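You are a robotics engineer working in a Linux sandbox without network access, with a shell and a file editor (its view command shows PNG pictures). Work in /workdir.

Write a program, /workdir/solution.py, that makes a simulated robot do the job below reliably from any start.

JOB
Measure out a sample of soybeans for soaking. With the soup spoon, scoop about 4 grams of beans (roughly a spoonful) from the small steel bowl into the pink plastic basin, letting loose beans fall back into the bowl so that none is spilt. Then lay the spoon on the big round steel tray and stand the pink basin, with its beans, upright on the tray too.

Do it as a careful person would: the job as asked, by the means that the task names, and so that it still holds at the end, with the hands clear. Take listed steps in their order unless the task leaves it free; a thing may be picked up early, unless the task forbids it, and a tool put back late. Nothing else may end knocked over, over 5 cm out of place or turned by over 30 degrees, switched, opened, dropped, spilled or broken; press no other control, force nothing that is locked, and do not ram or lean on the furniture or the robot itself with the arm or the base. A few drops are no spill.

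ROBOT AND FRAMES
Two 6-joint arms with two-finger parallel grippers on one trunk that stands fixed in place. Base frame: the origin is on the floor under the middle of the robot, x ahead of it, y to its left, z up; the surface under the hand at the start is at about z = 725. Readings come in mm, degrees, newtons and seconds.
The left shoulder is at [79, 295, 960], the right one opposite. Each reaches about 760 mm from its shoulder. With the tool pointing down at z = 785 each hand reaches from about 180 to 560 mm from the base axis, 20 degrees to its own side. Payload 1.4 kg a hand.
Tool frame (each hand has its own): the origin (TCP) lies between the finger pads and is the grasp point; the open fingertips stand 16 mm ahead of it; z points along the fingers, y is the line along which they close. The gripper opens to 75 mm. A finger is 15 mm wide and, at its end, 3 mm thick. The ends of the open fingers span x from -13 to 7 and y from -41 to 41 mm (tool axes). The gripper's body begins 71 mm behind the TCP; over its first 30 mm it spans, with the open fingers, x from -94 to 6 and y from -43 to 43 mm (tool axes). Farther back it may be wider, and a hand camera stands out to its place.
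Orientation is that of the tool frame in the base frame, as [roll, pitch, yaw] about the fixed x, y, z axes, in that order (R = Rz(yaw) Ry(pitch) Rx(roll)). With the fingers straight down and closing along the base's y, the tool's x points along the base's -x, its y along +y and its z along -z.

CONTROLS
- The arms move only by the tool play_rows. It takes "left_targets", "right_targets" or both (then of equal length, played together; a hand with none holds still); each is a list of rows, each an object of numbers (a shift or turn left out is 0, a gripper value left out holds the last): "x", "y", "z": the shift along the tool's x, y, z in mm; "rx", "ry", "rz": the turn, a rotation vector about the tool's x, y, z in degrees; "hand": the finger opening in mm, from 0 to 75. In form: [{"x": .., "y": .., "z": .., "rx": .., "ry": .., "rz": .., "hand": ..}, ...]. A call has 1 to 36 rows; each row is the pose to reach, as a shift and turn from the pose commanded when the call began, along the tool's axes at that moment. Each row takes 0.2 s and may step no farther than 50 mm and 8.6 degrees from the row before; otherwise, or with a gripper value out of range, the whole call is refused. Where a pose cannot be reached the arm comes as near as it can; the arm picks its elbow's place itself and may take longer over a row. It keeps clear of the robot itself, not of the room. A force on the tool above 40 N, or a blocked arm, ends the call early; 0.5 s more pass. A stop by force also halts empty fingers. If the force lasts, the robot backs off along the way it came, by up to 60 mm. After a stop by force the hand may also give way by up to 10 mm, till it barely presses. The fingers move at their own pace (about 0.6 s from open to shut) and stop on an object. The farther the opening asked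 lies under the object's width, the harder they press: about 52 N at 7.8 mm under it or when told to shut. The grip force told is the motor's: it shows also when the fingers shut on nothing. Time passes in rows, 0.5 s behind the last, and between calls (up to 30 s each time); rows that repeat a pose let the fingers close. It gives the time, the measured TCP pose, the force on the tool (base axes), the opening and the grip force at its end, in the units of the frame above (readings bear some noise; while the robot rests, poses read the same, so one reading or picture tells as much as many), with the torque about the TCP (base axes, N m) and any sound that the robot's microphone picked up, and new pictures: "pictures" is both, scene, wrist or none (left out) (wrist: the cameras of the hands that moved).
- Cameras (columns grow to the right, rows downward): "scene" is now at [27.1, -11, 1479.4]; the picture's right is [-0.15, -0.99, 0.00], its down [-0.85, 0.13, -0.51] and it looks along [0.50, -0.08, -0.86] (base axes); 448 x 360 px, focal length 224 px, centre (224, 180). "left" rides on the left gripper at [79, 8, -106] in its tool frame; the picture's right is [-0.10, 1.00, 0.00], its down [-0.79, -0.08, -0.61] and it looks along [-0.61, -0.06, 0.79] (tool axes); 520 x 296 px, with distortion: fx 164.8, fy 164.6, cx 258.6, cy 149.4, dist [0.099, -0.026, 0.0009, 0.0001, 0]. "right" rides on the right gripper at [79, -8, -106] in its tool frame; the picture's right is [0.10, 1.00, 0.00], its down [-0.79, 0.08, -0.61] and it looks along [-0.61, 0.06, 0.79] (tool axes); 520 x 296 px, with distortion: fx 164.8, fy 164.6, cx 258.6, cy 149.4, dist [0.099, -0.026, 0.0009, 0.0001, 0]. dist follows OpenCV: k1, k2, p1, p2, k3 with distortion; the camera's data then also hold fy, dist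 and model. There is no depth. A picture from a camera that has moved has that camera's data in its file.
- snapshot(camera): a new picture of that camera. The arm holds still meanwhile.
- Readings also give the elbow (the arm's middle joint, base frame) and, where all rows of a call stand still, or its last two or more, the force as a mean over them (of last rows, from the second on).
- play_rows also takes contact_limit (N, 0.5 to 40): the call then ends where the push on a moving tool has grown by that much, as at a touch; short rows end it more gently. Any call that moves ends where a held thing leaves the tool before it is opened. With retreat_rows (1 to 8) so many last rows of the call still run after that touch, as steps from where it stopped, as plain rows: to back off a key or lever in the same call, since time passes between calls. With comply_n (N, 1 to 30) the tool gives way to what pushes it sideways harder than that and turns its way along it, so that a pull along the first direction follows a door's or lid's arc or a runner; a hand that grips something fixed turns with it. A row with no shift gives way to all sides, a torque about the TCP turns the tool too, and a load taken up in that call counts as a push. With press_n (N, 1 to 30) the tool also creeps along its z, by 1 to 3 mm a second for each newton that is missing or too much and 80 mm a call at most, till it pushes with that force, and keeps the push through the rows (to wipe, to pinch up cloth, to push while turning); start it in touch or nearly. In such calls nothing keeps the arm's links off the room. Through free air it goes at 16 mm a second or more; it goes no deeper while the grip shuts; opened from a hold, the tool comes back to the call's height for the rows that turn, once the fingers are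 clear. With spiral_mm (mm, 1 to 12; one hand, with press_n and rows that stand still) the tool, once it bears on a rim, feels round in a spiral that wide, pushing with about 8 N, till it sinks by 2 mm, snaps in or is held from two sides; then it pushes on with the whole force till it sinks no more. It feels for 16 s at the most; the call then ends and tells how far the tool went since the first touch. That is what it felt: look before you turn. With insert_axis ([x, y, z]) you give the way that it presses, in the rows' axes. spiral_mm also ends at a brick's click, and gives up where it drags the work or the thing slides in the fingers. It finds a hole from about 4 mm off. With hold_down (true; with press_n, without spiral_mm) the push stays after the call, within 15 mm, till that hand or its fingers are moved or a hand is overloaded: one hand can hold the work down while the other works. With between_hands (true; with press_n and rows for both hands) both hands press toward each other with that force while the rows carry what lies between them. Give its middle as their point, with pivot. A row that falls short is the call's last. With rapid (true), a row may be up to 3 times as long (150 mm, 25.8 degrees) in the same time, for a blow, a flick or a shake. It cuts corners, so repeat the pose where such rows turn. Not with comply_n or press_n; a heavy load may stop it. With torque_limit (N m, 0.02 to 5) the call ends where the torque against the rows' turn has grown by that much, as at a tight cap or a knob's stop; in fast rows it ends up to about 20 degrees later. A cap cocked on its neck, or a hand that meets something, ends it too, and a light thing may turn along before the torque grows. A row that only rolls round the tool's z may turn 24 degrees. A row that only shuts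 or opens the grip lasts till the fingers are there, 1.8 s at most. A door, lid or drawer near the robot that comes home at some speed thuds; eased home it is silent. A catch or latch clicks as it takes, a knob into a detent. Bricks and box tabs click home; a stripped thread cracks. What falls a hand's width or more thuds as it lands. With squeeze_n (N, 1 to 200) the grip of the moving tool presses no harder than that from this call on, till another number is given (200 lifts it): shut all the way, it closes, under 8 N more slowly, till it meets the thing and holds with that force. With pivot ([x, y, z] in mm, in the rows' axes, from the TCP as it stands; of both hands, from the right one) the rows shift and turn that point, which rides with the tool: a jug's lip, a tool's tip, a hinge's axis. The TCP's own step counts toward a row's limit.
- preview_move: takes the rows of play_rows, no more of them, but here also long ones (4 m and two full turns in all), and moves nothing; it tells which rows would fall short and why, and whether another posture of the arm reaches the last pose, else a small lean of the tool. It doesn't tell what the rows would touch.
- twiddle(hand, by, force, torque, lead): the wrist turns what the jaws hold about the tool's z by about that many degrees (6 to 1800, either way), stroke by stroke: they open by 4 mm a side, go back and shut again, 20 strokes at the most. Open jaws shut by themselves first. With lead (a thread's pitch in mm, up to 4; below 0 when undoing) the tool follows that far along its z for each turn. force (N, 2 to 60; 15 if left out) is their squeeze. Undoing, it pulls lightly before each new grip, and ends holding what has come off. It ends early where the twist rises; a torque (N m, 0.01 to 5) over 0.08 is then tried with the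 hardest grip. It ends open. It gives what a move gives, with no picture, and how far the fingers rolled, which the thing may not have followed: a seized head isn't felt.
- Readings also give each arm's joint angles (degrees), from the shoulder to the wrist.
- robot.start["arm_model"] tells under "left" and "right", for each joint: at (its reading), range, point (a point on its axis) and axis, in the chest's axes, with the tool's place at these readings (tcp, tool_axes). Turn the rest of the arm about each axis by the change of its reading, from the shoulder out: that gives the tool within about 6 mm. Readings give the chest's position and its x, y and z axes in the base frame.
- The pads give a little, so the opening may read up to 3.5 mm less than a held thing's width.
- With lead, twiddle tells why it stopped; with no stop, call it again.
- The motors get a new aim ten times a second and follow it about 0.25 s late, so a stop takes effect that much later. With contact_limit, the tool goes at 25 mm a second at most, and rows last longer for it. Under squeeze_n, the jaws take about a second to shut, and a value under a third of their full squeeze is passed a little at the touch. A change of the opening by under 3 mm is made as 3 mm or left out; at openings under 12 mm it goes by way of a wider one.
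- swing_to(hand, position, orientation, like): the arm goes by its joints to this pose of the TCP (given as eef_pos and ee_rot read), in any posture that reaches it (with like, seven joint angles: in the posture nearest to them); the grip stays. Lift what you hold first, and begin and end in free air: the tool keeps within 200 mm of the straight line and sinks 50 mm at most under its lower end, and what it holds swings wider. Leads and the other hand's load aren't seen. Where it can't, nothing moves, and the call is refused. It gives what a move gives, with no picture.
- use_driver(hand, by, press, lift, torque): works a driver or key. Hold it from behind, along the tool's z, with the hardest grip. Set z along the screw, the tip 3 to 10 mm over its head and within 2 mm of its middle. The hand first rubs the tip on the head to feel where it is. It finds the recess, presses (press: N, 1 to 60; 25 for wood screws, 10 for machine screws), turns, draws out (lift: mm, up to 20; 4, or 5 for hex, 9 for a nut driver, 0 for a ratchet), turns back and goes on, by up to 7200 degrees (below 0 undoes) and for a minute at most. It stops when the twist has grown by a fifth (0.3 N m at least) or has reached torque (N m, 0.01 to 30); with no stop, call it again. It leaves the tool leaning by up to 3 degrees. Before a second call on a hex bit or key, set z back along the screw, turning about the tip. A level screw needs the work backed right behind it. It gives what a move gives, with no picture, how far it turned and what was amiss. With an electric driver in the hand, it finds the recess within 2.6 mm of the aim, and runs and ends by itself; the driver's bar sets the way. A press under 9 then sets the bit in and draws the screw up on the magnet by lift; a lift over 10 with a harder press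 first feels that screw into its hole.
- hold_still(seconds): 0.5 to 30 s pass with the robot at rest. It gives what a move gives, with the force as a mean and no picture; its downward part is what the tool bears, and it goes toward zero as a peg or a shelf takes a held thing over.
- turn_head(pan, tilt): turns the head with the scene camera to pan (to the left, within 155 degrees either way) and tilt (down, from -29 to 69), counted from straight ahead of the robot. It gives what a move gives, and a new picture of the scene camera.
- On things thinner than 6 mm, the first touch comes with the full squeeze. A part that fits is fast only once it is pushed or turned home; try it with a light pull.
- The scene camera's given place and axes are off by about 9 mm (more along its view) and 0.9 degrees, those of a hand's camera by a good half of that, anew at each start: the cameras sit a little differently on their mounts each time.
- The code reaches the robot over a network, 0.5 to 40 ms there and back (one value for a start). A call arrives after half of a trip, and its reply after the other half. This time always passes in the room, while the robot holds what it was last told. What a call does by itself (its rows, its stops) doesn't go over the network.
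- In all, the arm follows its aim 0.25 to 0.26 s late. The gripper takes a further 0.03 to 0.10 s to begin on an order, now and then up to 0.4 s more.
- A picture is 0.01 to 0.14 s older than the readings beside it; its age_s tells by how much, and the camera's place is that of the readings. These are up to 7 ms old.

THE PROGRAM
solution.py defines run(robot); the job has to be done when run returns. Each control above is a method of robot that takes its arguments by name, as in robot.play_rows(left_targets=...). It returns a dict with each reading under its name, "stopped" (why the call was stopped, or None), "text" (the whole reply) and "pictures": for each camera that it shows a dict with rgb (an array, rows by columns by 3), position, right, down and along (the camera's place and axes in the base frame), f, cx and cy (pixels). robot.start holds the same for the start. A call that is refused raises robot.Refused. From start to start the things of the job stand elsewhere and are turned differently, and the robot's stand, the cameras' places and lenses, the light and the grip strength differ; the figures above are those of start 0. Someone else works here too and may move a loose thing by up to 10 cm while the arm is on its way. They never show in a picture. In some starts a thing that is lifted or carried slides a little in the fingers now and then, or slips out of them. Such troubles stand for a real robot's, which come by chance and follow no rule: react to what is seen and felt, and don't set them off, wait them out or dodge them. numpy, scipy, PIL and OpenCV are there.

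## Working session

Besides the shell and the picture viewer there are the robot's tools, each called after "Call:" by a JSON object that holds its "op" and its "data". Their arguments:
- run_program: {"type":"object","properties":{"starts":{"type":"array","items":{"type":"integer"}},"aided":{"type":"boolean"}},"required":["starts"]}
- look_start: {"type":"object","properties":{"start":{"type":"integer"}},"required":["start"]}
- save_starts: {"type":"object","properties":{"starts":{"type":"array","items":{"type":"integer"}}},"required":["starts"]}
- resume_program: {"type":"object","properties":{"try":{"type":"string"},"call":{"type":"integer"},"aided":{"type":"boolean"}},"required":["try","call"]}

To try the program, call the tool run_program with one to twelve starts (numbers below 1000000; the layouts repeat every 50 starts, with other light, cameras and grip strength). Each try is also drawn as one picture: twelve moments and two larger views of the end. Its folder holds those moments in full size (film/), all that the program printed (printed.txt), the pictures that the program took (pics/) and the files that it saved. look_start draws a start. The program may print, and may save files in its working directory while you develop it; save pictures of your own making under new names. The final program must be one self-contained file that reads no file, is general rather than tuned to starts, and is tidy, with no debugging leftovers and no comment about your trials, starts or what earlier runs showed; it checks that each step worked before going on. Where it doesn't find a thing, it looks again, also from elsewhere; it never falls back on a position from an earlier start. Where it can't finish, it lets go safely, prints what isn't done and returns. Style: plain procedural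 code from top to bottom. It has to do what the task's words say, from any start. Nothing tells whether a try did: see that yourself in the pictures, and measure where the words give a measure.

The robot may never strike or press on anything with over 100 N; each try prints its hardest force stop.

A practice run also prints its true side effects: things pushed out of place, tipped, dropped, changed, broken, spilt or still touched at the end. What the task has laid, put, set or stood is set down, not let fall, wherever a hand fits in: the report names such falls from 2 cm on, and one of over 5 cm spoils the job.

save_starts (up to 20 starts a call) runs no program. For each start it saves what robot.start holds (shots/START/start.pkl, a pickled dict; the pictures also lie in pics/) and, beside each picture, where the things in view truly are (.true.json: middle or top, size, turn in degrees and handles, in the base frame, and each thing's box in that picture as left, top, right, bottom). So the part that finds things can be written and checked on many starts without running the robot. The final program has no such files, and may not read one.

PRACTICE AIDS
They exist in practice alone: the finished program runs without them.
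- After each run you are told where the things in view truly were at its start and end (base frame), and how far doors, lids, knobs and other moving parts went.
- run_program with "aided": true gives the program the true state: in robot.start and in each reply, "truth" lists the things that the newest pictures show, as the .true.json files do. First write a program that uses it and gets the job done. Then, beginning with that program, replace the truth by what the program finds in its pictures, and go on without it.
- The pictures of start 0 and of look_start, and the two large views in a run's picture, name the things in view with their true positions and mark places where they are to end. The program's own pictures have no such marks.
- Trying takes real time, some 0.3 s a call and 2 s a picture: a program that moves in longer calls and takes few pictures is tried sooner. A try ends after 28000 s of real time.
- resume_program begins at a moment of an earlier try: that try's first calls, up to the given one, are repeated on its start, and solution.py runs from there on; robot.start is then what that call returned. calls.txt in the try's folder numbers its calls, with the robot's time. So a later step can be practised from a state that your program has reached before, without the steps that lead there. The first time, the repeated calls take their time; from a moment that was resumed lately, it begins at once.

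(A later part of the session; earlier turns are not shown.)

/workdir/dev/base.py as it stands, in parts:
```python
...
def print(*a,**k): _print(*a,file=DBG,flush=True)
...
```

```bash
cd /workdir; cat > dev/t44.py <<'EOF'
import pickle,sys
for run in sys.argv[1:]:
    L=pickle.load(open(run+'/log.pkl','rb')); last=None; out=[]
    for i,(tag,_,r) in enumerate(L):
        if r.get('stopped'): out.append(f"[{i} {tag} STOP {r['stopped'][30:60]}]")
        for t in r.get('truth',[]):
            if t['name']=='soup spoon':
                up=t['tilt']>100
                if up!=last and last is not None or (up and tag!='survey' and False): out.append(f"[{i} {tag} tilt {t['tilt']} {t['centre']} {t['foot_top_z']}]")
                last=up
    if any('tilt' in o for o in out): print(run,*out,sep='\n  ')
EOF
python3 dev/t44.py runs/035_* runs/034_* runs/03[012]_* runs/02[6789]_* 2>/dev/null; grep -B14 -A3 "force on the tool" runs/035_start341/dbg.txt | cut -c1-200 | head -40
```

```text
runs/035_start331
  [233 grasp STOP the held thing left the tool; ]
  [253 drop tilt 180 [408.0, 233.0, 731.0] [725.0, 738.0]]
  [273 lay STOP the held thing left the tool; ]
  [290 grasp STOP the held thing left the tool; ]
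runs/035_start341
  [90 drop tilt 177 [538.0, 157.0, 730.0] [721.0, 740.0]]
  [106 slide STOP the force on the tool passed i]
  [206 drop tilt 0 [484.0, 152.0, 731.0] [725.0, 738.0]]
runs/030_start128
  [22 grasp STOP the held thing left the tool; ]
  [83 tip tilt 117 [442.0, 214.0, 849.0] [785.0, 912.0]]
  [84 tip tilt 18 [448.0, 147.0, 820.0] [792.0, 848.0]]
  [103 tip tilt 117 [442.0, 219.0, 849.0] [785.0, 912.0]]
  [104 tip tilt 18 [448.0, 147.0, 824.0] [796.0, 851.0]]
  [116 tip tilt 117 [443.0, 218.0, 848.0] [785.0, 911.0]]
  [117 tip tilt 18 [449.0, 147.0, 823.0] [795.0, 850.0]]
  [127 tip tilt 106 [491.0, 47.0, 846.0] [779.0, 913.0]]
  [128 tip tilt 17 [459.0, -1.0, 831.0] [804.0, 858.0]]
runs/030_start130
  [51 tip tilt 120 [631.0, 243.0, 857.0] [794.0, 920.0]]
  [52 tip tilt 22 [620.0, 184.0, 824.0] [793.0, 855.0]]
  [64 tip tilt 119 [630.0, 243.0, 857.0] [794.0, 921.0]]
  [65 tip tilt 21 [621.0, 185.0, 822.0] [792.0, 852.0]]
  [84 tip tilt 118 [631.0, 241.0, 857.0] [793.0, 921.0]]
  [85 tip tilt 20 [622.0, 187.0, 822.0] [793.0, 851.0]]
  [97 tip tilt 118 [631.0, 240.0, 858.0] [793.0, 922.0]]
  [98 tip tilt 20 [621.0, 186.0, 821.0] [792.0, 849.0]]
runs/030_start132
  [59 tip tilt 119 [595.0, 259.0, 847.0] [783.0, 912.0]]
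  [60 tip tilt 21 [601.0, 201.0, 823.0] [792.0, 854.0]]
  [86 tip tilt 118 [597.0, 262.0, 848.0] [784.0, 913.0]]
  [87 tip tilt 21 [600.0, 203.0, 826.0] [796.0, 857.0]]
  [99 tip tilt 119 [600.0, 262.0, 845.0] [782.0, 908.0]]
  [100 tip tilt 23 [594.0, 204.0, 820.0] [788.0, 852.0]]
  [110 tip tilt 118 [516.0, 86.0, 855.0] [792.0, 919.0]]
  [111 tip tilt 20 [490.0, 29.0, 833.0] [803.0, 863.0]]
runs/030_start138
  [52 tip tilt 119 [493.0, 299.0, 849.0] [784.0, 913.0]]
  [53 tip tilt 20 [510.0, 246.0, 824.0] [794.0, 854.0]]
  [79 tip tilt 119 [492.0, 299.0, 846.0] [782.0, 911.0]]
  [80 tip tilt 20 [510.0, 246.0, 825.0] [795.0, 854.0]]
  [90 tip tilt 117 [443.0, 126.0, 857.0] [791.0, 922.0]]
  [91 tip tilt 19 [442.0, 73.0, 832.0] [803.0, 860.0]]
  [103 tip tilt 120 [492.0, 296.0, 848.0] [784.0, 912.0]]
  [104 tip tilt 21 [509.0, 246.0, 825.0] [795.0, 856.0]]
runs/030_start146
  [51 tip tilt 121 [660.0, 175.0, 853.0] [789.0, 916.0]]
  [52 tip tilt 27 [648.0, 124.0, 827.0] [791.0, 862.0]]
  [73 tip tilt 120 [671.0, 175.0, 859.0] [796.0, 921.0]]
  [74 tip tilt 26 [650.0, 124.0, 830.0] [796.0, 864.0]]
  [88 tip tilt 119 [676.0, 174.0, 863.0] [800.0, 925.0]]
  [89 tip tilt 26 [650.0, 122.0, 832.0] [799.0, 865.0]]
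  [99 tip tilt 119 [426.0, 52.0, 861.0] [798.0, 924.0]]
  [100 tip tilt 20 [398.0, 10.0, 835.0] [805.0, 865.0]]
  [112 tip tilt 118 [670.0, 174.0, 856.0] [793.0, 920.0]]
  [113 tip tilt 25 [651.0, 123.0, 831.0] [799.0, 863.0]]
runs/030_start147
  [51 tip tilt 121 [568.0, 273.0, 853.0] [790.0, 915.0]]
  [52 tip tilt 22 [560.0, 225.0, 828.0] [795.0, 860.0]]
  [71 tip tilt 121 [565.0, 274.0, 851.0] [788.0, 913.0]]
  [72 tip tilt 22 [559.0, 226.0, 829.0] [797.0, 861.0]]
  [84 tip tilt 120 [567.0, 273.0, 853.0] [791.0, 916.0]]
  [85 tip tilt 22 [561.0, 225.0, 828.0] [796.0, 860.0]]
  [97 tip tilt 120 [567.0, 273.0, 854.0] [792.0, 917.0]]
  [98 tip tilt 22 [561.0, 225.0, 831.0] [799.0, 862.0]]
  [108 tip tilt 118 [574.0, 43.0, 867.0] [804.0, 930.0]]
  [109 tip tilt 21 [543.0, 6.0, 836.0] [805.0, 867.0]]
  [119 tip tilt 118 [562.0, 43.0, 863.0] [798.0, 928.0]]
  [120 tip tilt 21 [543.0, 5.0, 836.0] [805.0, 867.0]]
  [132 tip tilt 119 [565.0, 270.0, 851.0] [788.0, 914.0]]
  [133 tip tilt 21 [559.0, 225.0, 828.0] [797.0, 858.0]]
runs/031_start200
  [72 tip tilt 120 [539.0, 239.0, 854.0] [792.0, 917.0]]
  [73 tip tilt 20 [537.0, 174.0, 828.0] [798.0, 858.0]]
  [85 tip tilt 120 [540.0, 238.0, 854.0] [792.0, 917.0]]
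  [86 tip tilt 21 [536.0, 172.0, 826.0] [795.0, 856.0]]
  [98 tip tilt 119 [539.0, 238.0, 853.0] [790.0, 916.0]]
  [99 tip tilt 19 [535.0, 175.0, 824.0] [796.0, 853.0]]
  [118 tip tilt 118 [540.0, 236.0, 851.0] [788.0, 914.0]]
  [119 tip tilt 19 [535.0, 175.0, 825.0] [796.0, 853.0]]
runs/031_start202
  [36 grasp STOP the held thing left the tool; ]
  [67 tip tilt 108 [433.0, 367.0, 843.0] [775.0, 910.0]]
  [68 tip tilt 19 [438.0, 315.0, 821.0] [793.0, 850.0]]
  [101 tip tilt 109 [427.0, 368.0, 840.0] [773.0, 907.0]]
  [102 tip tilt 20 [442.0, 316.0, 825.0] [795.0, 854.0]]
  [114 tip tilt 109 [431.0, 370.0, 844.0] [776.0, 911.0]]
  [115 tip tilt 20 [446.0, 315.0, 827.0] [798.0, 856.0]]
runs/031_start203
  [31 tip tilt 121 [561.0, 260.0, 852.0] [790.0, 913.0]]
  [32 tip tilt 19 [560.0, 203.0, 827.0] [799.0, 855.0]]
  [44 tip tilt 121 [561.0, 259.0, 853.0] [791.0, 914.0]]
  [45 tip tilt 19 [560.0, 203.0, 824.0] [795.0, 852.0]]
  [69 tip tilt 121 [490.0, 80.0, 859.0] [798.0, 921.0]]
  [70 tip tilt 19 [468.0, 30.0, 834.0] [806.0, 862.0]]
  [82 tip tilt 122 [560.0, 260.0, 850.0] [789.0, 911.0]]
  [83 tip tilt 22 [566.0, 198.0, 827.0] [795.0, 859.0]]
  [93 tip tilt 122 [492.0, 83.0, 858.0] [797.0, 920.0]]
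  [94 tip tilt 21 [477.0, 21.0, 837.0] [806.0, 868.0]]
  [113 tip tilt 122 [557.0, 261.0, 852.0] [791.0, 913.0]]
  [114 tip tilt 19 [560.0, 204.0, 827.0] [799.0, 856.0]]
runs/031_start204
  [42 tip tilt 120 [521.0, 278.0, 845.0] [782.0, 907.0]]
  [43 tip tilt 21 [516.0, 221.0, 826.0] [795.0, 857.0]]
  [62 tip tilt 113 [528.0, 270.0, 847.0] [781.0, 912.0]]
  [63 tip tilt 24 [525.0, 218.0, 825.0] [791.0, 859.0]]
  [75 tip tilt 121 [511.0, 272.0, 842.0] [779.0, 905.0]]
  [76 tip tilt 23 [517.0, 219.0, 828.0] [795.0, 861.0]]
runs/031_start205
  [62 tip tilt 119 [463.0, 270.0, 846.0] [783.0, 909.0]]
  [63 tip tilt 19 [478.0, 213.0, 821.0] [792.0, 849.0]]
  [75 tip tilt 119 [463.0, 270.0, 847.0] [784.0, 910.0]]
  [76 tip tilt 20 [478.0, 212.0, 823.0] [793.0, 852.0]]
  [88 tip tilt 120 [464.0, 271.0, 848.0] [786.0, 910.0]]
  [89 tip tilt 22 [479.0, 212.0, 826.0] [795.0, 857.0]]
  [101 tip tilt 120 [465.0, 271.0, 847.0] [784.0, 909.0]]
  [102 tip tilt 21 [480.0, 212.0, 826.0] [795.0, 857.0]]
  [114 tip tilt 119 [462.0, 268.0, 847.0] [784.0, 910.0]]
  [115 tip tilt 21 [478.0, 212.0, 824.0] [794.0, 854.0]]
runs/031_start207
  [58 tip tilt 122 [639.0, 260.0, 849.0] [788.0, 911.0]]
  [59 tip tilt 21 [640.0, 206.0, 826.0] [795.0, 857.0]]
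  [85 tip tilt 121 [645.0, 260.0, 853.0] [791.0, 915.0]]
  [86 tip tilt 21 [643.0, 205.0, 823.0] [792.0, 853.0]]
  [96 tip tilt 120 [503.0, 130.0, 861.0] [798.0, 923.0]]
  [97 tip tilt 21 [497.0, 65.0, 830.0] [799.0, 860.0]]
  [109 tip tilt 121 [647.0, 260.0, 853.0] [791.0, 915.0]]
  [110 tip tilt 21 [640.0, 207.0, 822.0] [792.0, 852.0]]
runs/031_start208
  [47 tip tilt 107 [556.0, 282.0, 828.0] [762.0, 895.0]]
  [48 tip tilt 18 [555.0, 236.0, 818.0] [790.0, 846.0]]
runs/031_start210
  [49 tip tilt 112 [646.0, 212.0, 849.0] [783.0, 915.0]]
  [50 tip tilt 24 [605.0, 166.0, 828.0] [794.0, 863.0]]
  [64 tip tilt 122 [633.0, 220.0, 848.0] [787.0, 910.0]]
  [65 tip tilt 23 [608.0, 166.0, 828.0] [795.0, 861.0]]
runs/031_start211
  [59 tip tilt 119 [591.0, 315.0, 847.0] [784.0, 910.0]]
  [60 tip tilt 21 [590.0, 264.0, 824.0] [793.0, 855.0]]
  [86 tip tilt 119 [592.0, 315.0, 847.0] [784.0, 910.0]]
  [87 tip tilt 22 [588.0, 264.0, 822.0] [790.0, 853.0]]
  [97 tip tilt 120 [517.0, 99.0, 857.0] [794.0, 919.0]]
  [98 tip tilt 22 [494.0, 50.0, 835.0] [803.0, 867.0]]
  [117 tip tilt 121 [592.0, 316.0, 848.0] [786.0, 910.0]]
  [118 tip tilt 23 [590.0, 263.0, 828.0] [795.0, 861.0]]
runs/031_start212
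  [73 tip tilt 117 [465.0, 111.0, 873.0] [809.0, 938.0]]
  [74 tip tilt 28 [455.0, 66.0, 840.0] [802.0, 878.0]]
  [86 tip tilt 123 [494.0, 398.0, 859.0] [797.0, 921.0]]
  [87 tip tilt 26 [501.0, 345.0, 830.0] [795.0, 866.0]]
  [99 tip tilt 122 [494.0, 399.0, 859.0] [797.0, 921.0]]
  [100 tip tilt 25 [502.0, 345.0, 828.0] [793.0, 863.0]]
  [112 tip tilt 122 [492.0, 396.0, 858.0] [795.0, 920.0]]
  [113 tip tilt 25 [502.0, 346.0, 829.0] [795.0, 864.0]]
  [125 tip tilt 123 [495.0, 397.0, 858.0] [797.0, 920.0]]
  [126 tip tilt 27 [504.0, 346.0, 829.0] [792.0, 865.0]]
  [138 tip tilt 121 [485.0, 387.0, 857.0] [794.0, 919.0]]
  [139 tip tilt 24 [501.0, 345.0, 827.0] [793.0, 861.0]]
  [151 tip tilt 121 [496.0, 396.0, 863.0] [800.0, 926.0]]
  [152 tip tilt 22 [509.0, 346.0, 820.0] [788.0, 852.0]]
  [164 tip tilt 120 [496.0, 392.0, 861.0] [797.0, 924.0]]
  [165 tip tilt 21 [514.0, 345.0, 822.0] [791.0, 853.0]]
runs/031_start213
  [50 tip tilt 120 [543.0, 265.0, 845.0] [783.0, 907.0]]
  [51 tip tilt 20 [538.0, 197.0, 826.0] [797.0, 855.0]]
  [70 tip tilt 120 [534.0, 263.0, 844.0] [783.0, 906.0]]
  [71 tip tilt 21 [535.0, 197.0, 827.0] [797.0, 858.0]]
  [90 tip tilt 120 [537.0, 263.0, 843.0] [782.0, 905.0]]
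  [91 tip tilt 21 [537.0, 197.0, 826.0] [796.0, 857.0]]
runs/031_start216
  [52 tip tilt 116 [579.0, 288.0, 865.0] [801.0, 930.0]]
  [53 tip tilt 27 [573.0, 233.0, 834.0] [796.0, 871.0]]
  [65 tip tilt 123 [573.0, 295.0, 866.0] [805.0, 928.0]]
  [66 tip tilt 24 [573.0, 231.0, 831.0] [796.0, 866.0]]
  [83 tip tilt 118 [584.0, 100.0, 883.0] [820.0, 945.0]]
  [84 tip tilt 29 [553.0, 54.0, 832.0] [792.0, 872.0]]
  [96 tip tilt 120 [573.0, 289.0, 864.0] [801.0, 926.0]]
  [97 tip tilt 22 [569.0, 234.0, 830.0] [798.0, 862.0]]
  [109 tip tilt 122 [572.0, 291.0, 865.0] [804.0, 927.0]]
  [110 tip tilt 24 [571.0, 233.0, 827.0] [793.0, 862.0]]
runs/032_start203
  [52 tip tilt 121 [558.0, 261.0, 854.0] [792.0, 916.0]]
  [53 tip tilt 21 [570.0, 199.0, 827.0] [796.0, 857.0]]
  [65 tip tilt 121 [560.0, 262.0, 853.0] [792.0, 914.0]]
  [66 tip tilt 21 [565.0, 199.0, 824.0] [793.0, 855.0]]
  [85 tip tilt 110 [574.0, 256.0, 846.0] [780.0, 913.0]]
  [86 tip tilt 21 [564.0, 200.0, 823.0] [792.0, 853.0]]
  [96 tip tilt 110 [495.0, 73.0, 854.0] [787.0, 920.0]]
  [97 tip tilt 21 [475.0, 21.0, 833.0] [803.0, 864.0]]
  [107 tip tilt 110 [483.0, 76.0, 853.0] [785.0, 921.0]]
  [108 tip tilt 21 [472.0, 25.0, 833.0] [801.0, 864.0]]
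  [118 tip tilt 110 [496.0, 71.0, 854.0] [787.0, 920.0]]
  [119 tip tilt 21 [477.0, 21.0, 834.0] [804.0, 864.0]]
  [131 tip tilt 110 [573.0, 256.0, 848.0] [782.0, 915.0]]
  [132 tip tilt 22 [563.0, 200.0, 824.0] [793.0, 855.0]]
runs/032_start204
  [43 tip tilt 119 [521.0, 276.0, 846.0] [783.0, 909.0]]
  [44 tip tilt 21 [514.0, 219.0, 825.0] [794.0, 856.0]]
  [77 tip tilt 119 [522.0, 277.0, 845.0] [782.0, 909.0]]
  [78 tip tilt 21 [516.0, 219.0, 824.0] [793.0, 856.0]]
  [90 tip tilt 120 [520.0, 276.0, 845.0] [782.0, 907.0]]
  [91 tip tilt 22 [514.0, 219.0, 826.0] [794.0, 858.0]]
  [101 tip tilt 118 [405.0, 121.0, 849.0] [785.0, 914.0]]
  [102 tip tilt 19 [407.0, 62.0, 835.0] [806.0, 863.0]]
  [114 tip tilt 120 [523.0, 276.0, 845.0] [782.0, 908.0]]
  [115 tip tilt 21 [517.0, 220.0, 827.0] [795.0, 858.0]]
runs/032_start213
  [58 tip tilt 120 [535.0, 260.0, 846.0] [782.0, 910.0]]
  [59 tip tilt 21 [538.0, 196.0, 827.0] [797.0, 857.0]]
  [78 tip tilt 120 [542.0, 266.0, 846.0] [785.0, 908.0]]
  [79 tip tilt 21 [537.0, 198.0, 826.0] [796.0, 857.0]]
  [91 tip tilt 121 [537.0, 264.0, 843.0] [781.0, 904.0]]
  [92 tip tilt 22 [537.0, 196.0, 827.0] [796.0, 859.0]]
  [104 tip tilt 120 [533.0, 260.0, 844.0] [780.0, 908.0]]
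  [105 tip tilt 21 [538.0, 197.0, 827.0] [797.0, 858.0]]
  [115 tip tilt 119 [469.0, 88.0, 852.0] [790.0, 914.0]]
  [116 tip tilt 20 [439.0, 25.0, 835.0] [805.0, 864.0]]
  [128 tip tilt 121 [537.0, 263.0, 845.0] [783.0, 906.0]]
  [129 tip tilt 22 [538.0, 197.0, 828.0] [797.0, 859.0]]
runs/026_start17
  [68 at bowl tilt 110 [362.0, 325.0, 817.0] [750.0, 884.0]]
  [70 tip110 tilt 21 [372.0, 249.0, 799.0] [768.0, 830.0]]
  [85 at bowl tilt 113 [331.0, 354.0, 816.0] [749.0, 882.0]]
  [87 tip110 tilt 24 [350.0, 281.0, 799.0] [765.0, 833.0]]
  [102 at bowl tilt 103 [310.0, 320.0, 821.0] [752.0, 890.0]]
  [104 tip100 tilt 24 [303.0, 247.0, 808.0] [773.0, 842.0]]
  [119 at bowl tilt 105 [341.0, 287.0, 818.0] [750.0, 886.0]]
  [121 tip100 tilt 26 [337.0, 221.0, 804.0] [768.0, 841.0]]
runs/026_start22
  [35 at bowl tilt 114 [386.0, 337.0, 813.0] [748.0, 879.0]]
  [37 tip110 tilt 24 [392.0, 289.0, 792.0] [759.0, 825.0]]
  [52 at bowl tilt 112 [356.0, 366.0, 815.0] [749.0, 881.0]]
  [54 tip110 tilt 22 [361.0, 319.0, 790.0] [759.0, 822.0]]
runs/027_start101
  [85 at basin tilt 105 [463.0, 288.0, 844.0] [776.0, 912.0]]
  [87 tip102 tilt 23 [475.0, 240.0, 828.0] [795.0, 861.0]]
  [92 at bowl tilt 112 [443.0, 112.0, 852.0] [787.0, 917.0]]
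  [94 tip110 tilt 24 [442.0, 55.0, 832.0] [798.0, 865.0]]
runs/027_start109
  [60 at basin tilt 113 [611.0, 193.0, 808.0] [747.0, 868.0]]
  [62 tip120 tilt 22 [643.0, 165.0, 818.0] [788.0, 849.0]]
  [110 at basin tilt 105 [660.0, 207.0, 831.0] [764.0, 898.0]]
  [112 tip109 tilt 21 [643.0, 163.0, 816.0] [788.0, 845.0]]
  [117 at basin tilt 107 [655.0, 206.0, 821.0] [754.0, 887.0]]
  [119 tip110 tilt 22 [641.0, 162.0, 816.0] [786.0, 846.0]]
  [126 at bowl tilt 117 [483.0, 84.0, 833.0] [770.0, 896.0]]
  [128 tip120 tilt 17 [457.0, 25.0, 824.0] [797.0, 851.0]]
runs/027_start114
  [60 at basin tilt 115 [477.0, 186.0, 819.0] [753.0, 885.0]]
  [63 tip120 tilt 16 [489.0, 132.0, 819.0] [794.0, 844.0]]
runs/027_start115
  [97 at basin tilt 108 [687.0, 213.0, 837.0] [770.0, 904.0]]
  [99 tip109 tilt 28 [663.0, 177.0, 816.0] [779.0, 853.0]]
  [104 at basin tilt 115 [687.0, 222.0, 831.0] [766.0, 896.0]]
  [106 tip116 tilt 28 [664.0, 176.0, 820.0] [783.0, 856.0]]
  [111 at basin tilt 118 [683.0, 225.0, 829.0] [766.0, 893.0]]
  [113 tip120 tilt 27 [664.0, 175.0, 819.0] [784.0, 855.0]]
  [161 at basin tilt 119 [683.0, 226.0, 829.0] [766.0, 892.0]]
  [163 tip120 tilt 28 [664.0, 179.0, 814.0] [778.0, 851.0]]
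  [204 at bowl tilt 102 [519.0, 51.0, 842.0] [774.0, 910.0]]
  [206 tip102 tilt 23 [497.0, 19.0, 833.0] [799.0, 867.0]]
  [209 at bowl tilt 107 [514.0, 59.0, 835.0] [768.0, 903.0]]
  [211 tip109 tilt 22 [498.0, 22.0, 829.0] [797.0, 861.0]]
  [214 at bowl tilt 113 [526.0, 60.0, 848.0] [782.0, 913.0]]
  [216 tip110 tilt 24 [496.0, 21.0, 831.0] [797.0, 865.0]]
  [221 at basin tilt 116 [685.0, 225.0, 830.0] [765.0, 895.0]]
  [223 tip117 tilt 27 [663.0, 182.0, 815.0] [779.0, 851.0]]
  [228 at basin tilt 119 [683.0, 226.0, 830.0] [767.0, 893.0]]
  [230 tip120 tilt 28 [664.0, 177.0, 821.0] [784.0, 858.0]]
  [271 at bowl tilt 104 [523.0, 51.0, 847.0] [779.0, 916.0]]
  [273 tip102 tilt 24 [497.0, 19.0, 832.0] [797.0, 866.0]]
  [278 at basin tilt 108 [686.0, 217.0, 834.0] [767.0, 901.0]]
  [280 tip109 tilt 28 [663.0, 180.0, 814.0] [776.0, 851.0]]
  [285 at basin tilt 115 [685.0, 220.0, 832.0] [768.0, 897.0]]
  [287 tip116 tilt 27 [665.0, 177.0, 817.0] [781.0, 853.0]]
  [292 at basin tilt 119 [681.0, 226.0, 833.0] [769.0, 897.0]]
  [294 tip120 tilt 27 [666.0, 175.0, 820.0] [784.0, 855.0]]
  [335 at bowl tilt 105 [519.0, 52.0, 840.0] [772.0, 908.0]]
  [337 tip102 tilt 25 [496.0, 21.0, 833.0] [797.0, 868.0]]
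  [342 at basin tilt 109 [685.0, 218.0, 833.0] [766.0, 900.0]]
  [344 tip109 tilt 29 [665.0, 181.0, 819.0] [781.0, 857.0]]
< truncated lines 283-334 >
...2 tilt 21 [550.0, 47.0, 830.0] [799.0, 862.0]]
  [364 at bowl tilt 109 [565.0, 92.0, 832.0] [764.0, 899.0]]
  [366 tip109 tilt 20 [550.0, 45.0, 822.0] [792.0, 853.0]]
  [369 at bowl tilt 113 [567.0, 92.0, 829.0] [763.0, 896.0]]
  [371 tip110 tilt 23 [557.0, 49.0, 821.0] [787.0, 854.0]]
  [417 at bowl tilt 107 [563.0, 87.0, 830.0] [763.0, 898.0]]
  [419 tip109 tilt 19 [553.0, 44.0, 829.0] [800.0, 858.0]]
  [422 at bowl tilt 115 [564.0, 95.0, 828.0] [763.0, 893.0]]
  [424 tip116 tilt 20 [554.0, 48.0, 817.0] [787.0, 846.0]]
  [427 at bowl tilt 120 [562.0, 96.0, 826.0] [764.0, 889.0]]
  [429 tip120 tilt 21 [553.0, 45.0, 814.0] [783.0, 845.0]]
  [468 at bowl tilt 105 [570.0, 85.0, 834.0] [766.0, 903.0]]
  [470 tip102 tilt 24 [561.0, 40.0, 836.0] [802.0, 871.0]]
  [473 at bowl tilt 109 [577.0, 90.0, 831.0] [763.0, 898.0]]
  [475 tip109 tilt 22 [552.0, 47.0, 823.0] [790.0, 855.0]]
  [482 at bowl tilt 119 [558.0, 101.0, 828.0] [764.0, 892.0]]
  [484 tip120 tilt 20 [551.0, 47.0, 828.0] [799.0, 858.0]]
runs/027_start138
  [32 grasp STOP the force on the tool passed i]
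  [96 at basin tilt 120 [490.0, 297.0, 833.0] [768.0, 897.0]]
  [98 tip120 tilt 21 [514.0, 243.0, 819.0] [788.0, 849.0]]
  [121 at basin tilt 119 [489.0, 299.0, 833.0] [769.0, 897.0]]
  [123 tip120 tilt 20 [508.0, 245.0, 820.0] [791.0, 850.0]]
  [164 at bowl tilt 101 [461.0, 106.0, 851.0] [783.0, 919.0]]
  [166 tip102 tilt 19 [440.0, 73.0, 830.0] [801.0, 858.0]]
  [169 at bowl tilt 108 [455.0, 113.0, 846.0] [780.0, 913.0]]
  [171 tip109 tilt 19 [439.0, 74.0, 829.0] [800.0, 858.0]]
  [174 at bowl tilt 115 [456.0, 122.0, 845.0] [780.0, 909.0]]
  [176 tip116 tilt 20 [441.0, 75.0, 829.0] [800.0, 859.0]]
  [181 at basin tilt 119 [503.0, 306.0, 837.0] [775.0, 899.0]]
  [183 tip120 tilt 20 [509.0, 248.0, 823.0] [793.0, 853.0]]
  [224 at bowl tilt 104 [458.0, 109.0, 848.0] [781.0, 916.0]]
  [226 tip102 tilt 23 [441.0, 76.0, 834.0] [801.0, 867.0]]
  [231 at basin tilt 121 [498.0, 304.0, 836.0] [775.0, 897.0]]
  [233 tip120 tilt 22 [507.0, 244.0, 824.0] [792.0, 856.0]]
  [274 at bowl tilt 101 [459.0, 109.0, 848.0] [781.0, 916.0]]
  [276 tip102 tilt 20 [444.0, 72.0, 835.0] [806.0, 865.0]]
  [281 at basin tilt 108 [507.0, 293.0, 840.0] [773.0, 906.0]]
  [283 tip109 tilt 20 [516.0, 246.0, 818.0] [790.0, 847.0]]
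  [288 at basin tilt 115 [505.0, 298.0, 837.0] [773.0, 901.0]]
  [290 tip116 tilt 20 [517.0, 240.0, 822.0] [793.0, 852.0]]
  [295 at basin tilt 119 [505.0, 304.0, 839.0] [776.0, 902.0]]
  [297 tip120 tilt 19 [507.0, 246.0, 824.0] [795.0, 853.0]]
  [342 at basin tilt 103 [515.0, 284.0, 842.0] [775.0, 910.0]]
  [344 tip102 tilt 21 [515.0, 243.0, 820.0] [790.0, 851.0]]
  [349 at basin tilt 110 [506.0, 291.0, 840.0] [774.0, 906.0]]
  [351 tip109 tilt 22 [514.0, 242.0, 821.0] [790.0, 852.0]]
  [356 at bowl tilt 117 [449.0, 126.0, 844.0] [780.0, 907.0]]
  [358 tip120 tilt 18 [438.0, 73.0, 832.0] [804.0, 859.0]]
runs/027_start142
  [74 at basin tilt 122 [596.0, 220.0, 833.0] [771.0, 894.0]]
  [76 tip120 tilt 26 [599.0, 158.0, 831.0] [795.0, 867.0]]
runs/027_start146
  [86 at basin tilt 122 [666.0, 176.0, 839.0] [777.0, 901.0]]
  [88 tip120 tilt 27 [645.0, 127.0, 817.0] [781.0, 853.0]]
  [139 at basin tilt 119 [679.0, 171.0, 851.0] [788.0, 914.0]]
  [141 tip120 tilt 24 [650.0, 122.0, 827.0] [794.0, 860.0]]
  [187 at bowl tilt 108 [422.0, 41.0, 842.0] [774.0, 909.0]]
  [189 tip109 tilt 22 [400.0, 13.0, 831.0] [799.0, 862.0]]
  [192 at bowl tilt 113 [427.0, 48.0, 845.0] [780.0, 911.0]]
  [194 tip116 tilt 19 [398.0, 12.0, 835.0] [806.0, 864.0]]
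  [199 at basin tilt 119 [669.0, 173.0, 841.0] [778.0, 905.0]]
  [202 tip120 tilt 21 [640.0, 132.0, 823.0] [792.0, 854.0]]
  [250 at bowl tilt 107 [422.0, 45.0, 844.0] [777.0, 912.0]]
  [252 tip109 tilt 21 [394.0, 15.0, 828.0] [797.0, 860.0]]
  [255 at bowl tilt 118 [433.0, 45.0, 849.0] [785.0, 913.0]]
  [257 tip116 tilt 21 [405.0, 11.0, 828.0] [797.0, 859.0]]
  [260 at bowl tilt 119 [424.0, 52.0, 845.0] [781.0, 908.0]]
  [262 tip120 tilt 21 [397.0, 11.0, 833.0] [801.0, 864.0]]
  [308 at bowl tilt 106 [426.0, 43.0, 847.0] [779.0, 915.0]]
  [310 tip109 tilt 20 [396.0, 15.0, 831.0] [800.0, 861.0]]
  [315 at basin tilt 116 [669.0, 164.0, 840.0] [775.0, 904.0]]
  [317 tip116 tilt 22 [639.0, 130.0, 823.0] [791.0, 854.0]]
  [324 at basin tilt 118 [669.0, 171.0, 841.0] [777.0, 904.0]]
  [326 tip120 tilt 23 [645.0, 123.0, 813.0] [782.0, 845.0]]
  [374 at bowl tilt 106 [424.0, 44.0, 844.0] [776.0, 911.0]]
  [376 tip109 tilt 20 [398.0, 15.0, 833.0] [803.0, 864.0]]
  [379 at bowl tilt 113 [423.0, 48.0, 846.0] [779.0, 913.0]]
  [381 tip116 tilt 19 [403.0, 9.0, 830.0] [801.0, 859.0]]
  [427 at bowl tilt 106 [425.0, 42.0, 845.0] [777.0, 912.0]]
  [429 tip109 tilt 20 [396.0, 14.0, 831.0] [801.0, 862.0]]
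  [432 at bowl tilt 114 [430.0, 49.0, 843.0] [778.0, 908.0]]
  [434 tip116 tilt 20 [399.0, 14.0, 836.0] [806.0, 867.0]]
  [437 at bowl tilt 118 [426.0, 54.0, 843.0] [780.0, 907.0]]
  [439 tip120 tilt 21 [396.0, 16.0, 829.0] [798.0, 860.0]]
  [483 at bowl tilt 108 [423.0, 41.0, 842.0] [775.0, 909.0]]
  [485 tip109 tilt 23 [397.0, 10.0, 831.0] [798.0, 864.0]]
  [488 at bowl tilt 115 [431.0, 52.0, 844.0] [779.0, 909.0]]
  [490 tip116 tilt 21 [400.0, 18.0, 832.0] [801.0, 864.0]]
  [493 at bowl tilt 119 [429.0, 58.0, 844.0] [780.0, 907.0]]
  [495 tip120 tilt 21 [400.0, 19.0, 831.0] [800.0, 863.0]]
  [500 at bowl tilt 119 [426.0, 58.0, 844.0] [781.0, 908.0]]
  [502 tip120 tilt 22 [399.0, 17.0, 835.0] [803.0, 867.0]]
runs/027_start148
  [108 at bowl tilt 115 [460.0, 35.0, 832.0] [767.0, 897.0]]
  [110 tip120 tilt 20 [439.0, -21.0, 830.0] [800.0, 860.0]]
runs/028_start106
  [38 grasp STOP the held thing left the tool; ]
  [65 at bowl tilt 111 [510.0, 30.0, 847.0] [780.0, 914.0]]
  [67 tip110 tilt 24 [489.0, -27.0, 831.0] [798.0, 864.0]]
  [78 at bowl tilt 120 [504.0, 40.0, 845.0] [782.0, 908.0]]
  [80 tip120 tilt 22 [486.0, -26.0, 826.0] [794.0, 858.0]]
  [91 at bowl tilt 120 [500.0, 37.0, 845.0] [781.0, 908.0]]
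  [93 tip120 tilt 21 [484.0, -24.0, 823.0] [792.0, 853.0]]
  [104 at bowl tilt 119 [508.0, 37.0, 847.0] [783.0, 911.0]]
  [106 tip120 tilt 21 [485.0, -26.0, 824.0] [794.0, 854.0]]
  [117 at bowl tilt 120 [503.0, 38.0, 846.0] [782.0, 909.0]]
  [119 tip120 tilt 21 [485.0, -25.0, 825.0] [794.0, 856.0]]
  [130 at bowl tilt 120 [504.0, 38.0, 846.0] [783.0, 909.0]]
  [132 tip120 tilt 22 [487.0, -25.0, 825.0] [793.0, 857.0]]
  [143 at bowl tilt 121 [508.0, 39.0, 846.0] [783.0, 909.0]]
  [145 tip120 tilt 22 [487.0, -24.0, 823.0] [792.0, 855.0]]
  [156 at bowl tilt 119 [507.0, 39.0, 848.0] [784.0, 911.0]]
  [158 tip120 tilt 21 [488.0, -26.0, 826.0] [796.0, 857.0]]
  [169 at bowl tilt 120 [501.0, 39.0, 845.0] [781.0, 908.0]]
  [171 tip120 tilt 21 [486.0, -23.0, 824.0] [793.0, 855.0]]
  [182 at bowl tilt 119 [503.0, 38.0, 847.0] [784.0, 911.0]]
  [184 tip120 tilt 21 [485.0, -25.0, 825.0] [795.0, 855.0]]
runs/028_start109
  [27 at bowl tilt 116 [484.0, 81.0, 833.0] [770.0, 897.0]]
  [29 tip120 tilt 16 [458.0, 25.0, 823.0] [797.0, 848.0]]
  [40 at bowl tilt 116 [484.0, 82.0, 835.0] [771.0, 899.0]]
  [42 tip120 tilt 16 [458.0, 26.0, 824.0] [799.0, 849.0]]
  [53 at bowl tilt 116 [484.0, 83.0, 832.0] [769.0, 896.0]]
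  [55 tip120 tilt 16 [456.0, 26.0, 822.0] [797.0, 847.0]]
  [66 at bowl tilt 116 [483.0, 84.0, 832.0] [769.0, 896.0]]
  [68 tip120 tilt 16 [457.0, 26.0, 822.0] [797.0, 848.0]]
  [79 at bowl tilt 117 [483.0, 84.0, 833.0] [770.0, 897.0]]
  [81 tip120 tilt 17 [458.0, 24.0, 829.0] [802.0, 855.0]]
  [92 at bowl tilt 118 [470.0, 84.0, 832.0] [767.0, 897.0]]
  [94 tip120 tilt 18 [460.0, 21.0, 828.0] [800.0, 855.0]]
  [105 at bowl tilt 117 [467.0, 85.0, 829.0] [764.0, 894.0]]
  [107 tip120 tilt 17 [460.0, 23.0, 827.0] [800.0, 854.0]]
  [118 at bowl tilt 117 [482.0, 85.0, 831.0] [768.0, 895.0]]
  [120 tip120 tilt 17 [457.0, 27.0, 826.0] [800.0, 853.0]]
  [131 at bowl tilt 119 [472.0, 82.0, 830.0] [766.0, 895.0]]
  [133 tip120 tilt 23 [464.0, 19.0, 824.0] [792.0, 857.0]]
  [144 at bowl tilt 119 [478.0, 84.0, 834.0] [771.0, 896.0]]
  [146 tip120 tilt 19 [457.0, 24.0, 829.0] [800.0, 857.0]]
runs/028_start114
  [28 at bowl tilt 117 [415.0, 33.0, 832.0] [768.0, 896.0]]
  [30 tip120 tilt 16 [383.0, -19.0, 826.0] [801.0, 851.0]]
  [41 at bowl tilt 117 [417.0, 34.0, 832.0] [769.0, 896.0]]
  [43 tip120 tilt 17 [384.0, -20.0, 827.0] [801.0, 853.0]]
  [54 at bowl tilt 117 [415.0, 32.0, 830.0] [767.0, 894.0]]
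  [57 tip120 tilt 16 [384.0, -23.0, 826.0] [801.0, 852.0]]
  [68 at bowl tilt 117 [414.0, 32.0, 832.0] [768.0, 895.0]]
  [71 tip120 tilt 16 [384.0, -22.0, 827.0] [802.0, 853.0]]
  [82 at bowl tilt 108 [413.0, 25.0, 833.0] [766.0, 900.0]]
  [84 tip110 tilt 19 [386.0, -21.0, 823.0] [794.0, 852.0]]
  [95 at bowl tilt 118 [417.0, 32.0, 832.0] [769.0, 895.0]]
  [97 tip120 tilt 19 [389.0, -28.0, 826.0] [798.0, 855.0]]
  [108 at bowl tilt 114 [414.0, 35.0, 831.0] [766.0, 896.0]]
  [110 tip120 tilt 14 [383.0, -21.0, 828.0] [805.0, 851.0]]
  [121 at bowl tilt 118 [417.0, 33.0, 831.0] [768.0, 894.0]]
  [123 tip120 tilt 20 [389.0, -28.0, 830.0] [800.0, 860.0]]
  [134 at bowl tilt 114 [412.0, 19.0, 834.0] [769.0, 899.0]]
  [136 tip110 tilt 26 [393.0, -32.0, 823.0] [787.0, 860.0]]
  [147 at bowl tilt 116 [417.0, 34.0, 833.0] [769.0, 896.0]]
  [149 tip120 tilt 16 [381.0, -20.0, 826.0] [801.0, 850.0]]
runs/028_start133
  [56 at bowl tilt 115 [561.0, 100.0, 831.0] [765.0, 896.0]]
  [58 tip120 tilt 15 [548.0, 49.0, 820.0] [796.0, 843.0]]
  [69 at bowl tilt 117 [560.0, 98.0, 828.0] [764.0, 892.0]]
  [71 tip120 tilt 19 [550.0, 44.0, 826.0] [798.0, 854.0]]
  [82 at bowl tilt 118 [541.0, 91.0, 826.0] [761.0, 890.0]]
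  [84 tip120 tilt 22 [555.0, 46.0, 819.0] [787.0, 851.0]]
  [95 at bowl tilt 118 [560.0, 98.0, 831.0] [767.0, 895.0]]
  [97 tip120 tilt 20 [553.0, 39.0, 826.0] [796.0, 855.0]]
  [108 at bowl tilt 114 [561.0, 101.0, 828.0] [762.0, 894.0]]
  [110 tip120 tilt 14 [552.0, 41.0, 830.0] [808.0, 853.0]]
  [121 at bowl tilt 120 [549.0, 94.0, 828.0] [764.0, 892.0]]
  [123 tip120 tilt 22 [552.0, 43.0, 821.0] [789.0, 852.0]]
  [134 at bowl tilt 117 [558.0, 100.0, 829.0] [764.0, 894.0]]
  [136 tip120 tilt 19 [552.0, 43.0, 823.0] [795.0, 850.0]]
  [147 at bowl tilt 120 [564.0, 97.0, 830.0] [767.0, 893.0]]
  [149 tip120 tilt 21 [553.0, 43.0, 818.0] [787.0, 850.0]]
  [160 at bowl tilt 116 [559.0, 100.0, 828.0] [763.0, 894.0]]
  [162 tip120 tilt 16 [550.0, 44.0, 820.0] [795.0, 845.0]]
  [173 at bowl tilt 117 [560.0, 102.0, 830.0] [765.0, 894.0]]
  [175 tip120 tilt 16 [546.0, 48.0, 822.0] [796.0, 848.0]]
runs/029_start106
  [60 tip tilt 121 [526.0, 306.0, 855.0] [793.0, 918.0]]
  [61 tip tilt 20 [540.0, 242.0, 826.0] [796.0, 856.0]]
  [80 tip tilt 121 [527.0, 306.0, 855.0] [793.0, 918.0]]
  [81 tip tilt 24 [549.0, 240.0, 826.0] [793.0, 860.0]]
  [93 tip tilt 121 [524.0, 305.0, 855.0] [792.0, 918.0]]
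  [94 tip tilt 20 [538.0, 242.0, 827.0] [797.0, 856.0]]
runs/029_start115
  [30 tip tilt 118 [678.0, 223.0, 843.0] [778.0, 907.0]]
  [31 tip tilt 27 [671.0, 174.0, 825.0] [791.0, 860.0]]
  [71 tip tilt 119 [685.0, 226.0, 846.0] [783.0, 910.0]]
  [72 tip tilt 28 [669.0, 176.0, 826.0] [790.0, 862.0]]
runs/029_start129
  [60 tip tilt 119 [590.0, 199.0, 834.0] [773.0, 895.0]]
  [62 tip tilt 25 [621.0, 159.0, 809.0] [776.0, 843.0]]
  [74 tip tilt 120 [628.0, 207.0, 856.0] [792.0, 920.0]]
  [75 tip tilt 23 [631.0, 156.0, 819.0] [789.0, 850.0]]
  [87 tip tilt 120 [628.0, 204.0, 855.0] [791.0, 919.0]]
  [88 tip tilt 23 [630.0, 156.0, 819.0] [789.0, 850.0]]
runs/029_start133
  [48 tip tilt 112 [558.0, 100.0, 841.0] [774.0, 908.0]]
  [49 tip tilt 12 [551.0, 47.0, 827.0] [807.0, 848.0]]
  [61 tip tilt 118 [501.0, 358.0, 839.0] [776.0, 903.0]]
  [62 tip tilt 18 [516.0, 301.0, 822.0] [795.0, 848.0]]
runs/029_start138
  [43 lay STOP the arm was blocked (forearm o]
  [46 lay STOP  the arm was blocked (forearm ]
  [51 lay STOP the arm was blocked (forearm o]
  [55 lay STOP the arm was blocked (forearm o]
  [58 lay STOP  the force on the tool passed ]
  [63 lay STOP the arm was blocked (forearm o]
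  [66 lay STOP  the arm was blocked (forearm ]
  [68 survey tilt 103 [271.0, 494.0, 909.0] [841.0, 977.0]]
  [70 lay tilt 32 [319.0, 429.0, 802.0] [760.0, 845.0]]
  [71 lay STOP the arm was blocked (forearm o]
  [72 survey tilt 107 [275.0, 500.0, 893.0] [826.0, 961.0]]
  [74 lay tilt 35 [322.0, 432.0, 797.0] [751.0, 842.0]]
  [75 lay STOP the arm was blocked (forearm o]
  [76 survey tilt 113 [277.0, 502.0, 894.0] [829.0, 960.0]]
  [78 lay tilt 39 [323.0, 429.0, 794.0] [745.0, 843.0]]
  [79 lay STOP the arm was blocked (forearm o]
  [80 survey tilt 113 [277.0, 503.0, 895.0] [829.0, 960.0]]
  [82 lay tilt 39 [321.0, 430.0, 792.0] [742.0, 841.0]]
  [83 lay STOP the arm was blocked (forearm o]
  [86 survey STOP the arm was blocked; the comma]
  [87 lay STOP the arm was blocked; the comma]
runs/029_start146
  [51 tip tilt 121 [665.0, 177.0, 854.0] [791.0, 917.0]]
  [52 tip tilt 24 [649.0, 124.0, 828.0] [794.0, 862.0]]
  [66 tip tilt 120 [673.0, 176.0, 856.0] [793.0, 920.0]]
  [67 tip tilt 23 [650.0, 124.0, 830.0] [798.0, 862.0]]
  [79 tip tilt 118 [427.0, 52.0, 859.0] [795.0, 923.0]]
  [80 tip tilt 21 [397.0, 11.0, 831.0] [800.0, 863.0]]
  [113 tip tilt 119 [673.0, 176.0, 858.0] [795.0, 922.0]]
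  [114 tip tilt 23 [652.0, 125.0, 825.0] [793.0, 857.0]]
  [148 stand tilt 136 [1.0, -329.0, 65.0] [12.0, 118.0]]
   want [422.1 173.7 794.8] off [-1.1  0.8 -0.4]
[100] snapshot slide t=None p=None F=None w=None
   round bowl [425.9  44.5 713.9] 0.06 0.62 0.74
   spoon [507.2 162.5 718.3 146.4] 0.48
[101] play_rows slide t=146.1 p=[430.9, 174.4, 768.2] F=[-2.8, 0.9, 1.7] w=0.0
   want [431.7 174.3 768.9] off [-0.8  0.1 -0.7]
[102] play_rows slide t=147.4 p=[460.4, 183.8, 754.9] F=[-5.2, 1.2, 3.3] w=0.0
   want [460.8 182.9 755.6] off [-0.4  0.9 -0.7]
[103] play_rows slide t=148.8 p=[457.5, 183.0, 740.4] F=[-1.8, 1.1, 2.9] w=0.0
   want [460.8 182.9 741.6] off [-3.3  0.1 -1.2]
[104] play_rows slide t=149.7 p=[460.7, 183.3, 736.1] F=[-4.0, 0.9, 4.9] w=0.0
   want [460.8 182.9 734.6] off [-0.1  0.4  1.5]
[105] play_rows slide t=150.7 p=[460.7, 182.4, 735.7] F=[-8.3, 1.9, 10.7] w=0.0
   want [460.8 182.9 727.6] off [-0.1 -0.5  8.1]
[106] play_rows slide t=152.4 p=[475.2, 175.7, 739.7] F=[-0.2, 0.2, 1.2] w=0.0 STOP stopped in row 7 (left hand): the force on the tool passed its limit at 40 N (the readings are from after the stop);
   TEXT ['stops so far: 1, the hardest at 40 N', 'stopped in row 7 (left hand): the force on the tool passed its limit at 40 N (the readings are from after the stop); the commanded pose is now the mea
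RECOVER stopped in row 7 (left hand): the force on the tool passed its limit at 40 N (the readings are from after the stop); the commanded pose is now the measured one
[107] play_rows recover t=154.2 p=[476.9, 174.6, 852.0] F=[0.1, 0.7, -2.8] w=0.0
   want [475.2 175.7 855. ] off [ 1.7 -1.1 -3. ]
[108] play_rows survey t=157.3 p=[250.9, 481.3, 948.1] F=[1.2, 0.3, -3.1] w=0.0
```

```bash
cd /workdir; sed -n '/^INJECT 3/,$p' runs/035_start345/dbg.txt | grep -v want | cut -c1-170 | head -50; grep -B12 "RECOVER a pose is out" runs/035_start33[57]/dbg.txt | cut -c1-190
```

```text
INJECT 3 22 [478.  183.7 838.3]
RECOVER the held thing left the tool
[136] play_rows recover t=198.1 p=[493.0, 177.7, 831.8] F=[0.7, 0.1, 0.3] w=33.8
   TEXT ["left hand out of reach, approached as far as the arm can: row 1 (row 1: the arm can't take that pose from this posture; short by 0.0 mm and 5.0 degrees)"]
[137] play_rows recover t=198.9 p=[478.1, 183.5, 845.3] F=[4.8, -1.6, 0.4] w=33.8
[138] play_rows survey t=202.8 p=[238.8, 483.7, 932.9] F=[3.5, 3.0, 1.3] w=33.8
[139] snapshot survey t=None p=None F=None w=None
   round tray [ 363.8 -165.5  725. ] 0.64 0.67 1.00
   round bowl [423.1  58.8 725. ] 0.74 0.77 1.00
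   round basin [564.7 257.5 725. ] 0.94 0.88 1.00
LANDED 3 {'name': 'soup spoon', 'centre': [525.0, 175.0, 731.0], 'size': [40.0, 135.0, 13.0], 'yaw': -150.0, 'tilt': 0, 'foot_top_z': [725.0, 738.0]} {'basin': [-31.0, -7
[140] play_rows survey t=204.1 p=[239.9, 483.4, 931.4] F=[-5.9, -4.1, -1.6] w=33.8
[141] snapshot survey t=None p=None F=None w=None
   spoon [519.9 182.7 725.  120.1] 0.58
[142] play_rows hover t=208.2 p=[508.7, 195.8, 874.2] F=[-6.9, 1.5, -0.6] w=33.8
[143] snapshot hover t=None p=None F=None w=None
   round bowl [430.7  40.7 714.7] 0.31 0.44 0.78
   round basin [575.  244.9 738.3] 0.64 0.74 0.72
   spoon [538.  166.6 722.9 119.8] 0.58
GRIP [-30.    0.   16.8] 0.0 -3.0645482400621944
SLIDE -10.1 [-58.   15.5   0. ]
RECOVER there is no room to take the spoon
[144] play_rows recover t=211.0 p=[506.7, 196.3, 897.7] F=[-7.4, 2.5, -2.7] w=33.8
[145] play_rows survey t=214.6 p=[237.3, 481.9, 929.3] F=[1.3, 0.5, 0.6] w=33.8
[146] snapshot survey t=None p=None F=None w=None
   round tray [ 363.8 -165.8  725. ] 0.65 0.68 1.00
   round bowl [423.2  58.7 725. ] 0.74 0.77 1.00
   round basin [564.5 257.4 725. ] 0.94 0.88 1.00
LANDED 3 {'name': 'soup spoon', 'centre': [525.0, 175.0, 731.0], 'size': [40.0, 135.0, 13.0], 'yaw': -150.0, 'tilt': 0, 'foot_top_z': [725.0, 738.0]} {'basin': [-50.0, -7
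[147] play_rows hover t=218.7 p=[528.3, 174.9, 873.8] F=[0.3, 0.8, 1.5] w=33.8
[148] snapshot hover t=None p=None F=None w=None
   round bowl [430.6  25.4 709.1] 0.41 0.45 1.00
   round basin [578.1 242.4 735.6] 0.53 0.79 0.61
   spoon [540.  166.2 723.5 119.3] 0.58
GRIP [-30.    0.   17.1] 0.0 -9.928670818805685
SLIDE -10.5 [-58.   15.5   0. ]
RECOVER there is no room to take the spoon
[149] play_rows recover t=221.5 p=[526.0, 177.9, 903.4] F=[-7.3, 1.7, -1.4] w=33.8
[150] play_rows survey t=225.1 p=[239.3, 484.0, 931.2] F=[4.2, 3.2, 0.9] w=33.8
[151] snapshot survey t=None p=None F=None w=None
   round tray [ 364.  -165.7  725. ] 0.64 0.67 1.00
   round bowl [423.3  58.9 725. ] 0.74 0.77 1.00
   round basin [564.7 257.3 725. ] 0.94 0.88 1.00
LANDED 3 {'name': 'soup spoon', 'centre': [525.0, 175.0, 731.0], 'size': [40.0, 135.0, 13.0], 'yaw': -150.0, 'tilt': 0, 'foot_top_z': [725.0, 738.0]} {'basin': [-53.0, -6
[152] play_rows hover t=229.2 p=[522.8, 200.0, 866.9] F=[-9.3, 1.5, -0.2] w=33.8
[153] snapshot hover t=None p=None F=None w=None
   round basin [574.4 250.  740.4] 0.57 0.71 0.65
   spoon None 0.35
   confirm [537.3 169.1 722.9 120.5] 0.40 1.00
GRIP [-30.    0.   16.8] 0.0 -1.1151714169142366
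runs/035_start335/dbg.txt-   round basin [685.1 273.4 701.3] 0.55 0.75 1.00
runs/035_start335/dbg.txt-   spoon [578.1 339.6 709.8  24. ] 0.55
runs/035_start335/dbg.txt-[158] play_rows slide t=231.0 p=[591.4, 374.4, 778.5] F=[-10.4, -4.2, 0.9] w=0.0
runs/035_start335/dbg.txt-   want [591.4 374.8 777.8] off [-0.  -0.4  0.7]
runs/035_start335/dbg.txt-[159] play_rows slide t=232.2 p=[606.9, 359.6, 760.9] F=[3.2, 2.3, -0.2] w=0.0
runs/035_start335/dbg.txt-   want [608.6 360.2 758.9] off [-1.7 -0.6  2. ]
runs/035_start335/dbg.txt-[160] play_rows slide t=233.5 p=[611.2, 360.8, 748.6] F=[-3.1, 0.0, 1.9] w=0.0
runs/035_start335/dbg.txt-   want [608.6 360.2 744.9] off [2.6 0.6 3.7]
runs/035_start335/dbg.txt-[161] play_rows slide t=234.5 p=[608.3, 360.6, 740.9] F=[1.9, 0.3, 0.8] w=0.0
runs/035_start335/dbg.txt-   want [608.6 360.2 737.9] off [-0.3  0.4  3. ]
runs/035_start335/dbg.txt-[162] play_rows slide t=235.4 p=[613.5, 360.9, 740.0] F=[-11.8, -3.6, 5.5] w=0.0
runs/035_start335/dbg.txt-   want [608.6 360.2 730.9] off [4.9 0.7 9.1]
runs/035_start335/dbg.txt:RECOVER a pose is out of reach
--
runs/035_start337/dbg.txt-SLIDE 20.4 [-15.5  58.    0. ]
runs/035_start337/dbg.txt-[27] play_rows slide t=44.1 p=[495.8, 303.9, 806.6] F=[6.2, -1.5, -1.9] w=0.0
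runs/035_start337/dbg.txt-   want [497.2 304.7 808.1] off [-1.4 -0.8 -1.5]
runs/035_start337/dbg.txt-[28] snapshot slide t=None p=None F=None w=None
runs/035_start337/dbg.txt-   round basin [626.5 248.3 740.3] 0.56 0.78 1.00
runs/035_start337/dbg.txt-   spoon [534.3 259.  743.   92.2] 0.46
runs/035_start337/dbg.txt-[29] play_rows slide t=46.7 p=[504.9, 313.3, 775.7] F=[-3.8, -0.4, 1.7] w=0.0
runs/035_start337/dbg.txt-   want [505.  313.4 777.8] off [-0.1 -0.1 -2.1]
runs/035_start337/dbg.txt-[30] play_rows slide t=47.9 p=[528.6, 305.5, 759.6] F=[-1.9, 0.2, 2.1] w=0.0
runs/035_start337/dbg.txt-   want [526.  305.2 758.9] off [2.6 0.3 0.7]
runs/035_start337/dbg.txt-[31] play_rows slide t=49.2 p=[531.5, 306.7, 752.4] F=[-1.2, 0.7, 4.9] w=0.0
runs/035_start337/dbg.txt-   want [526.  305.2 744.9] off [5.5 1.5 7.5]
runs/035_start337/dbg.txt:RECOVER a pose is out of reach
```

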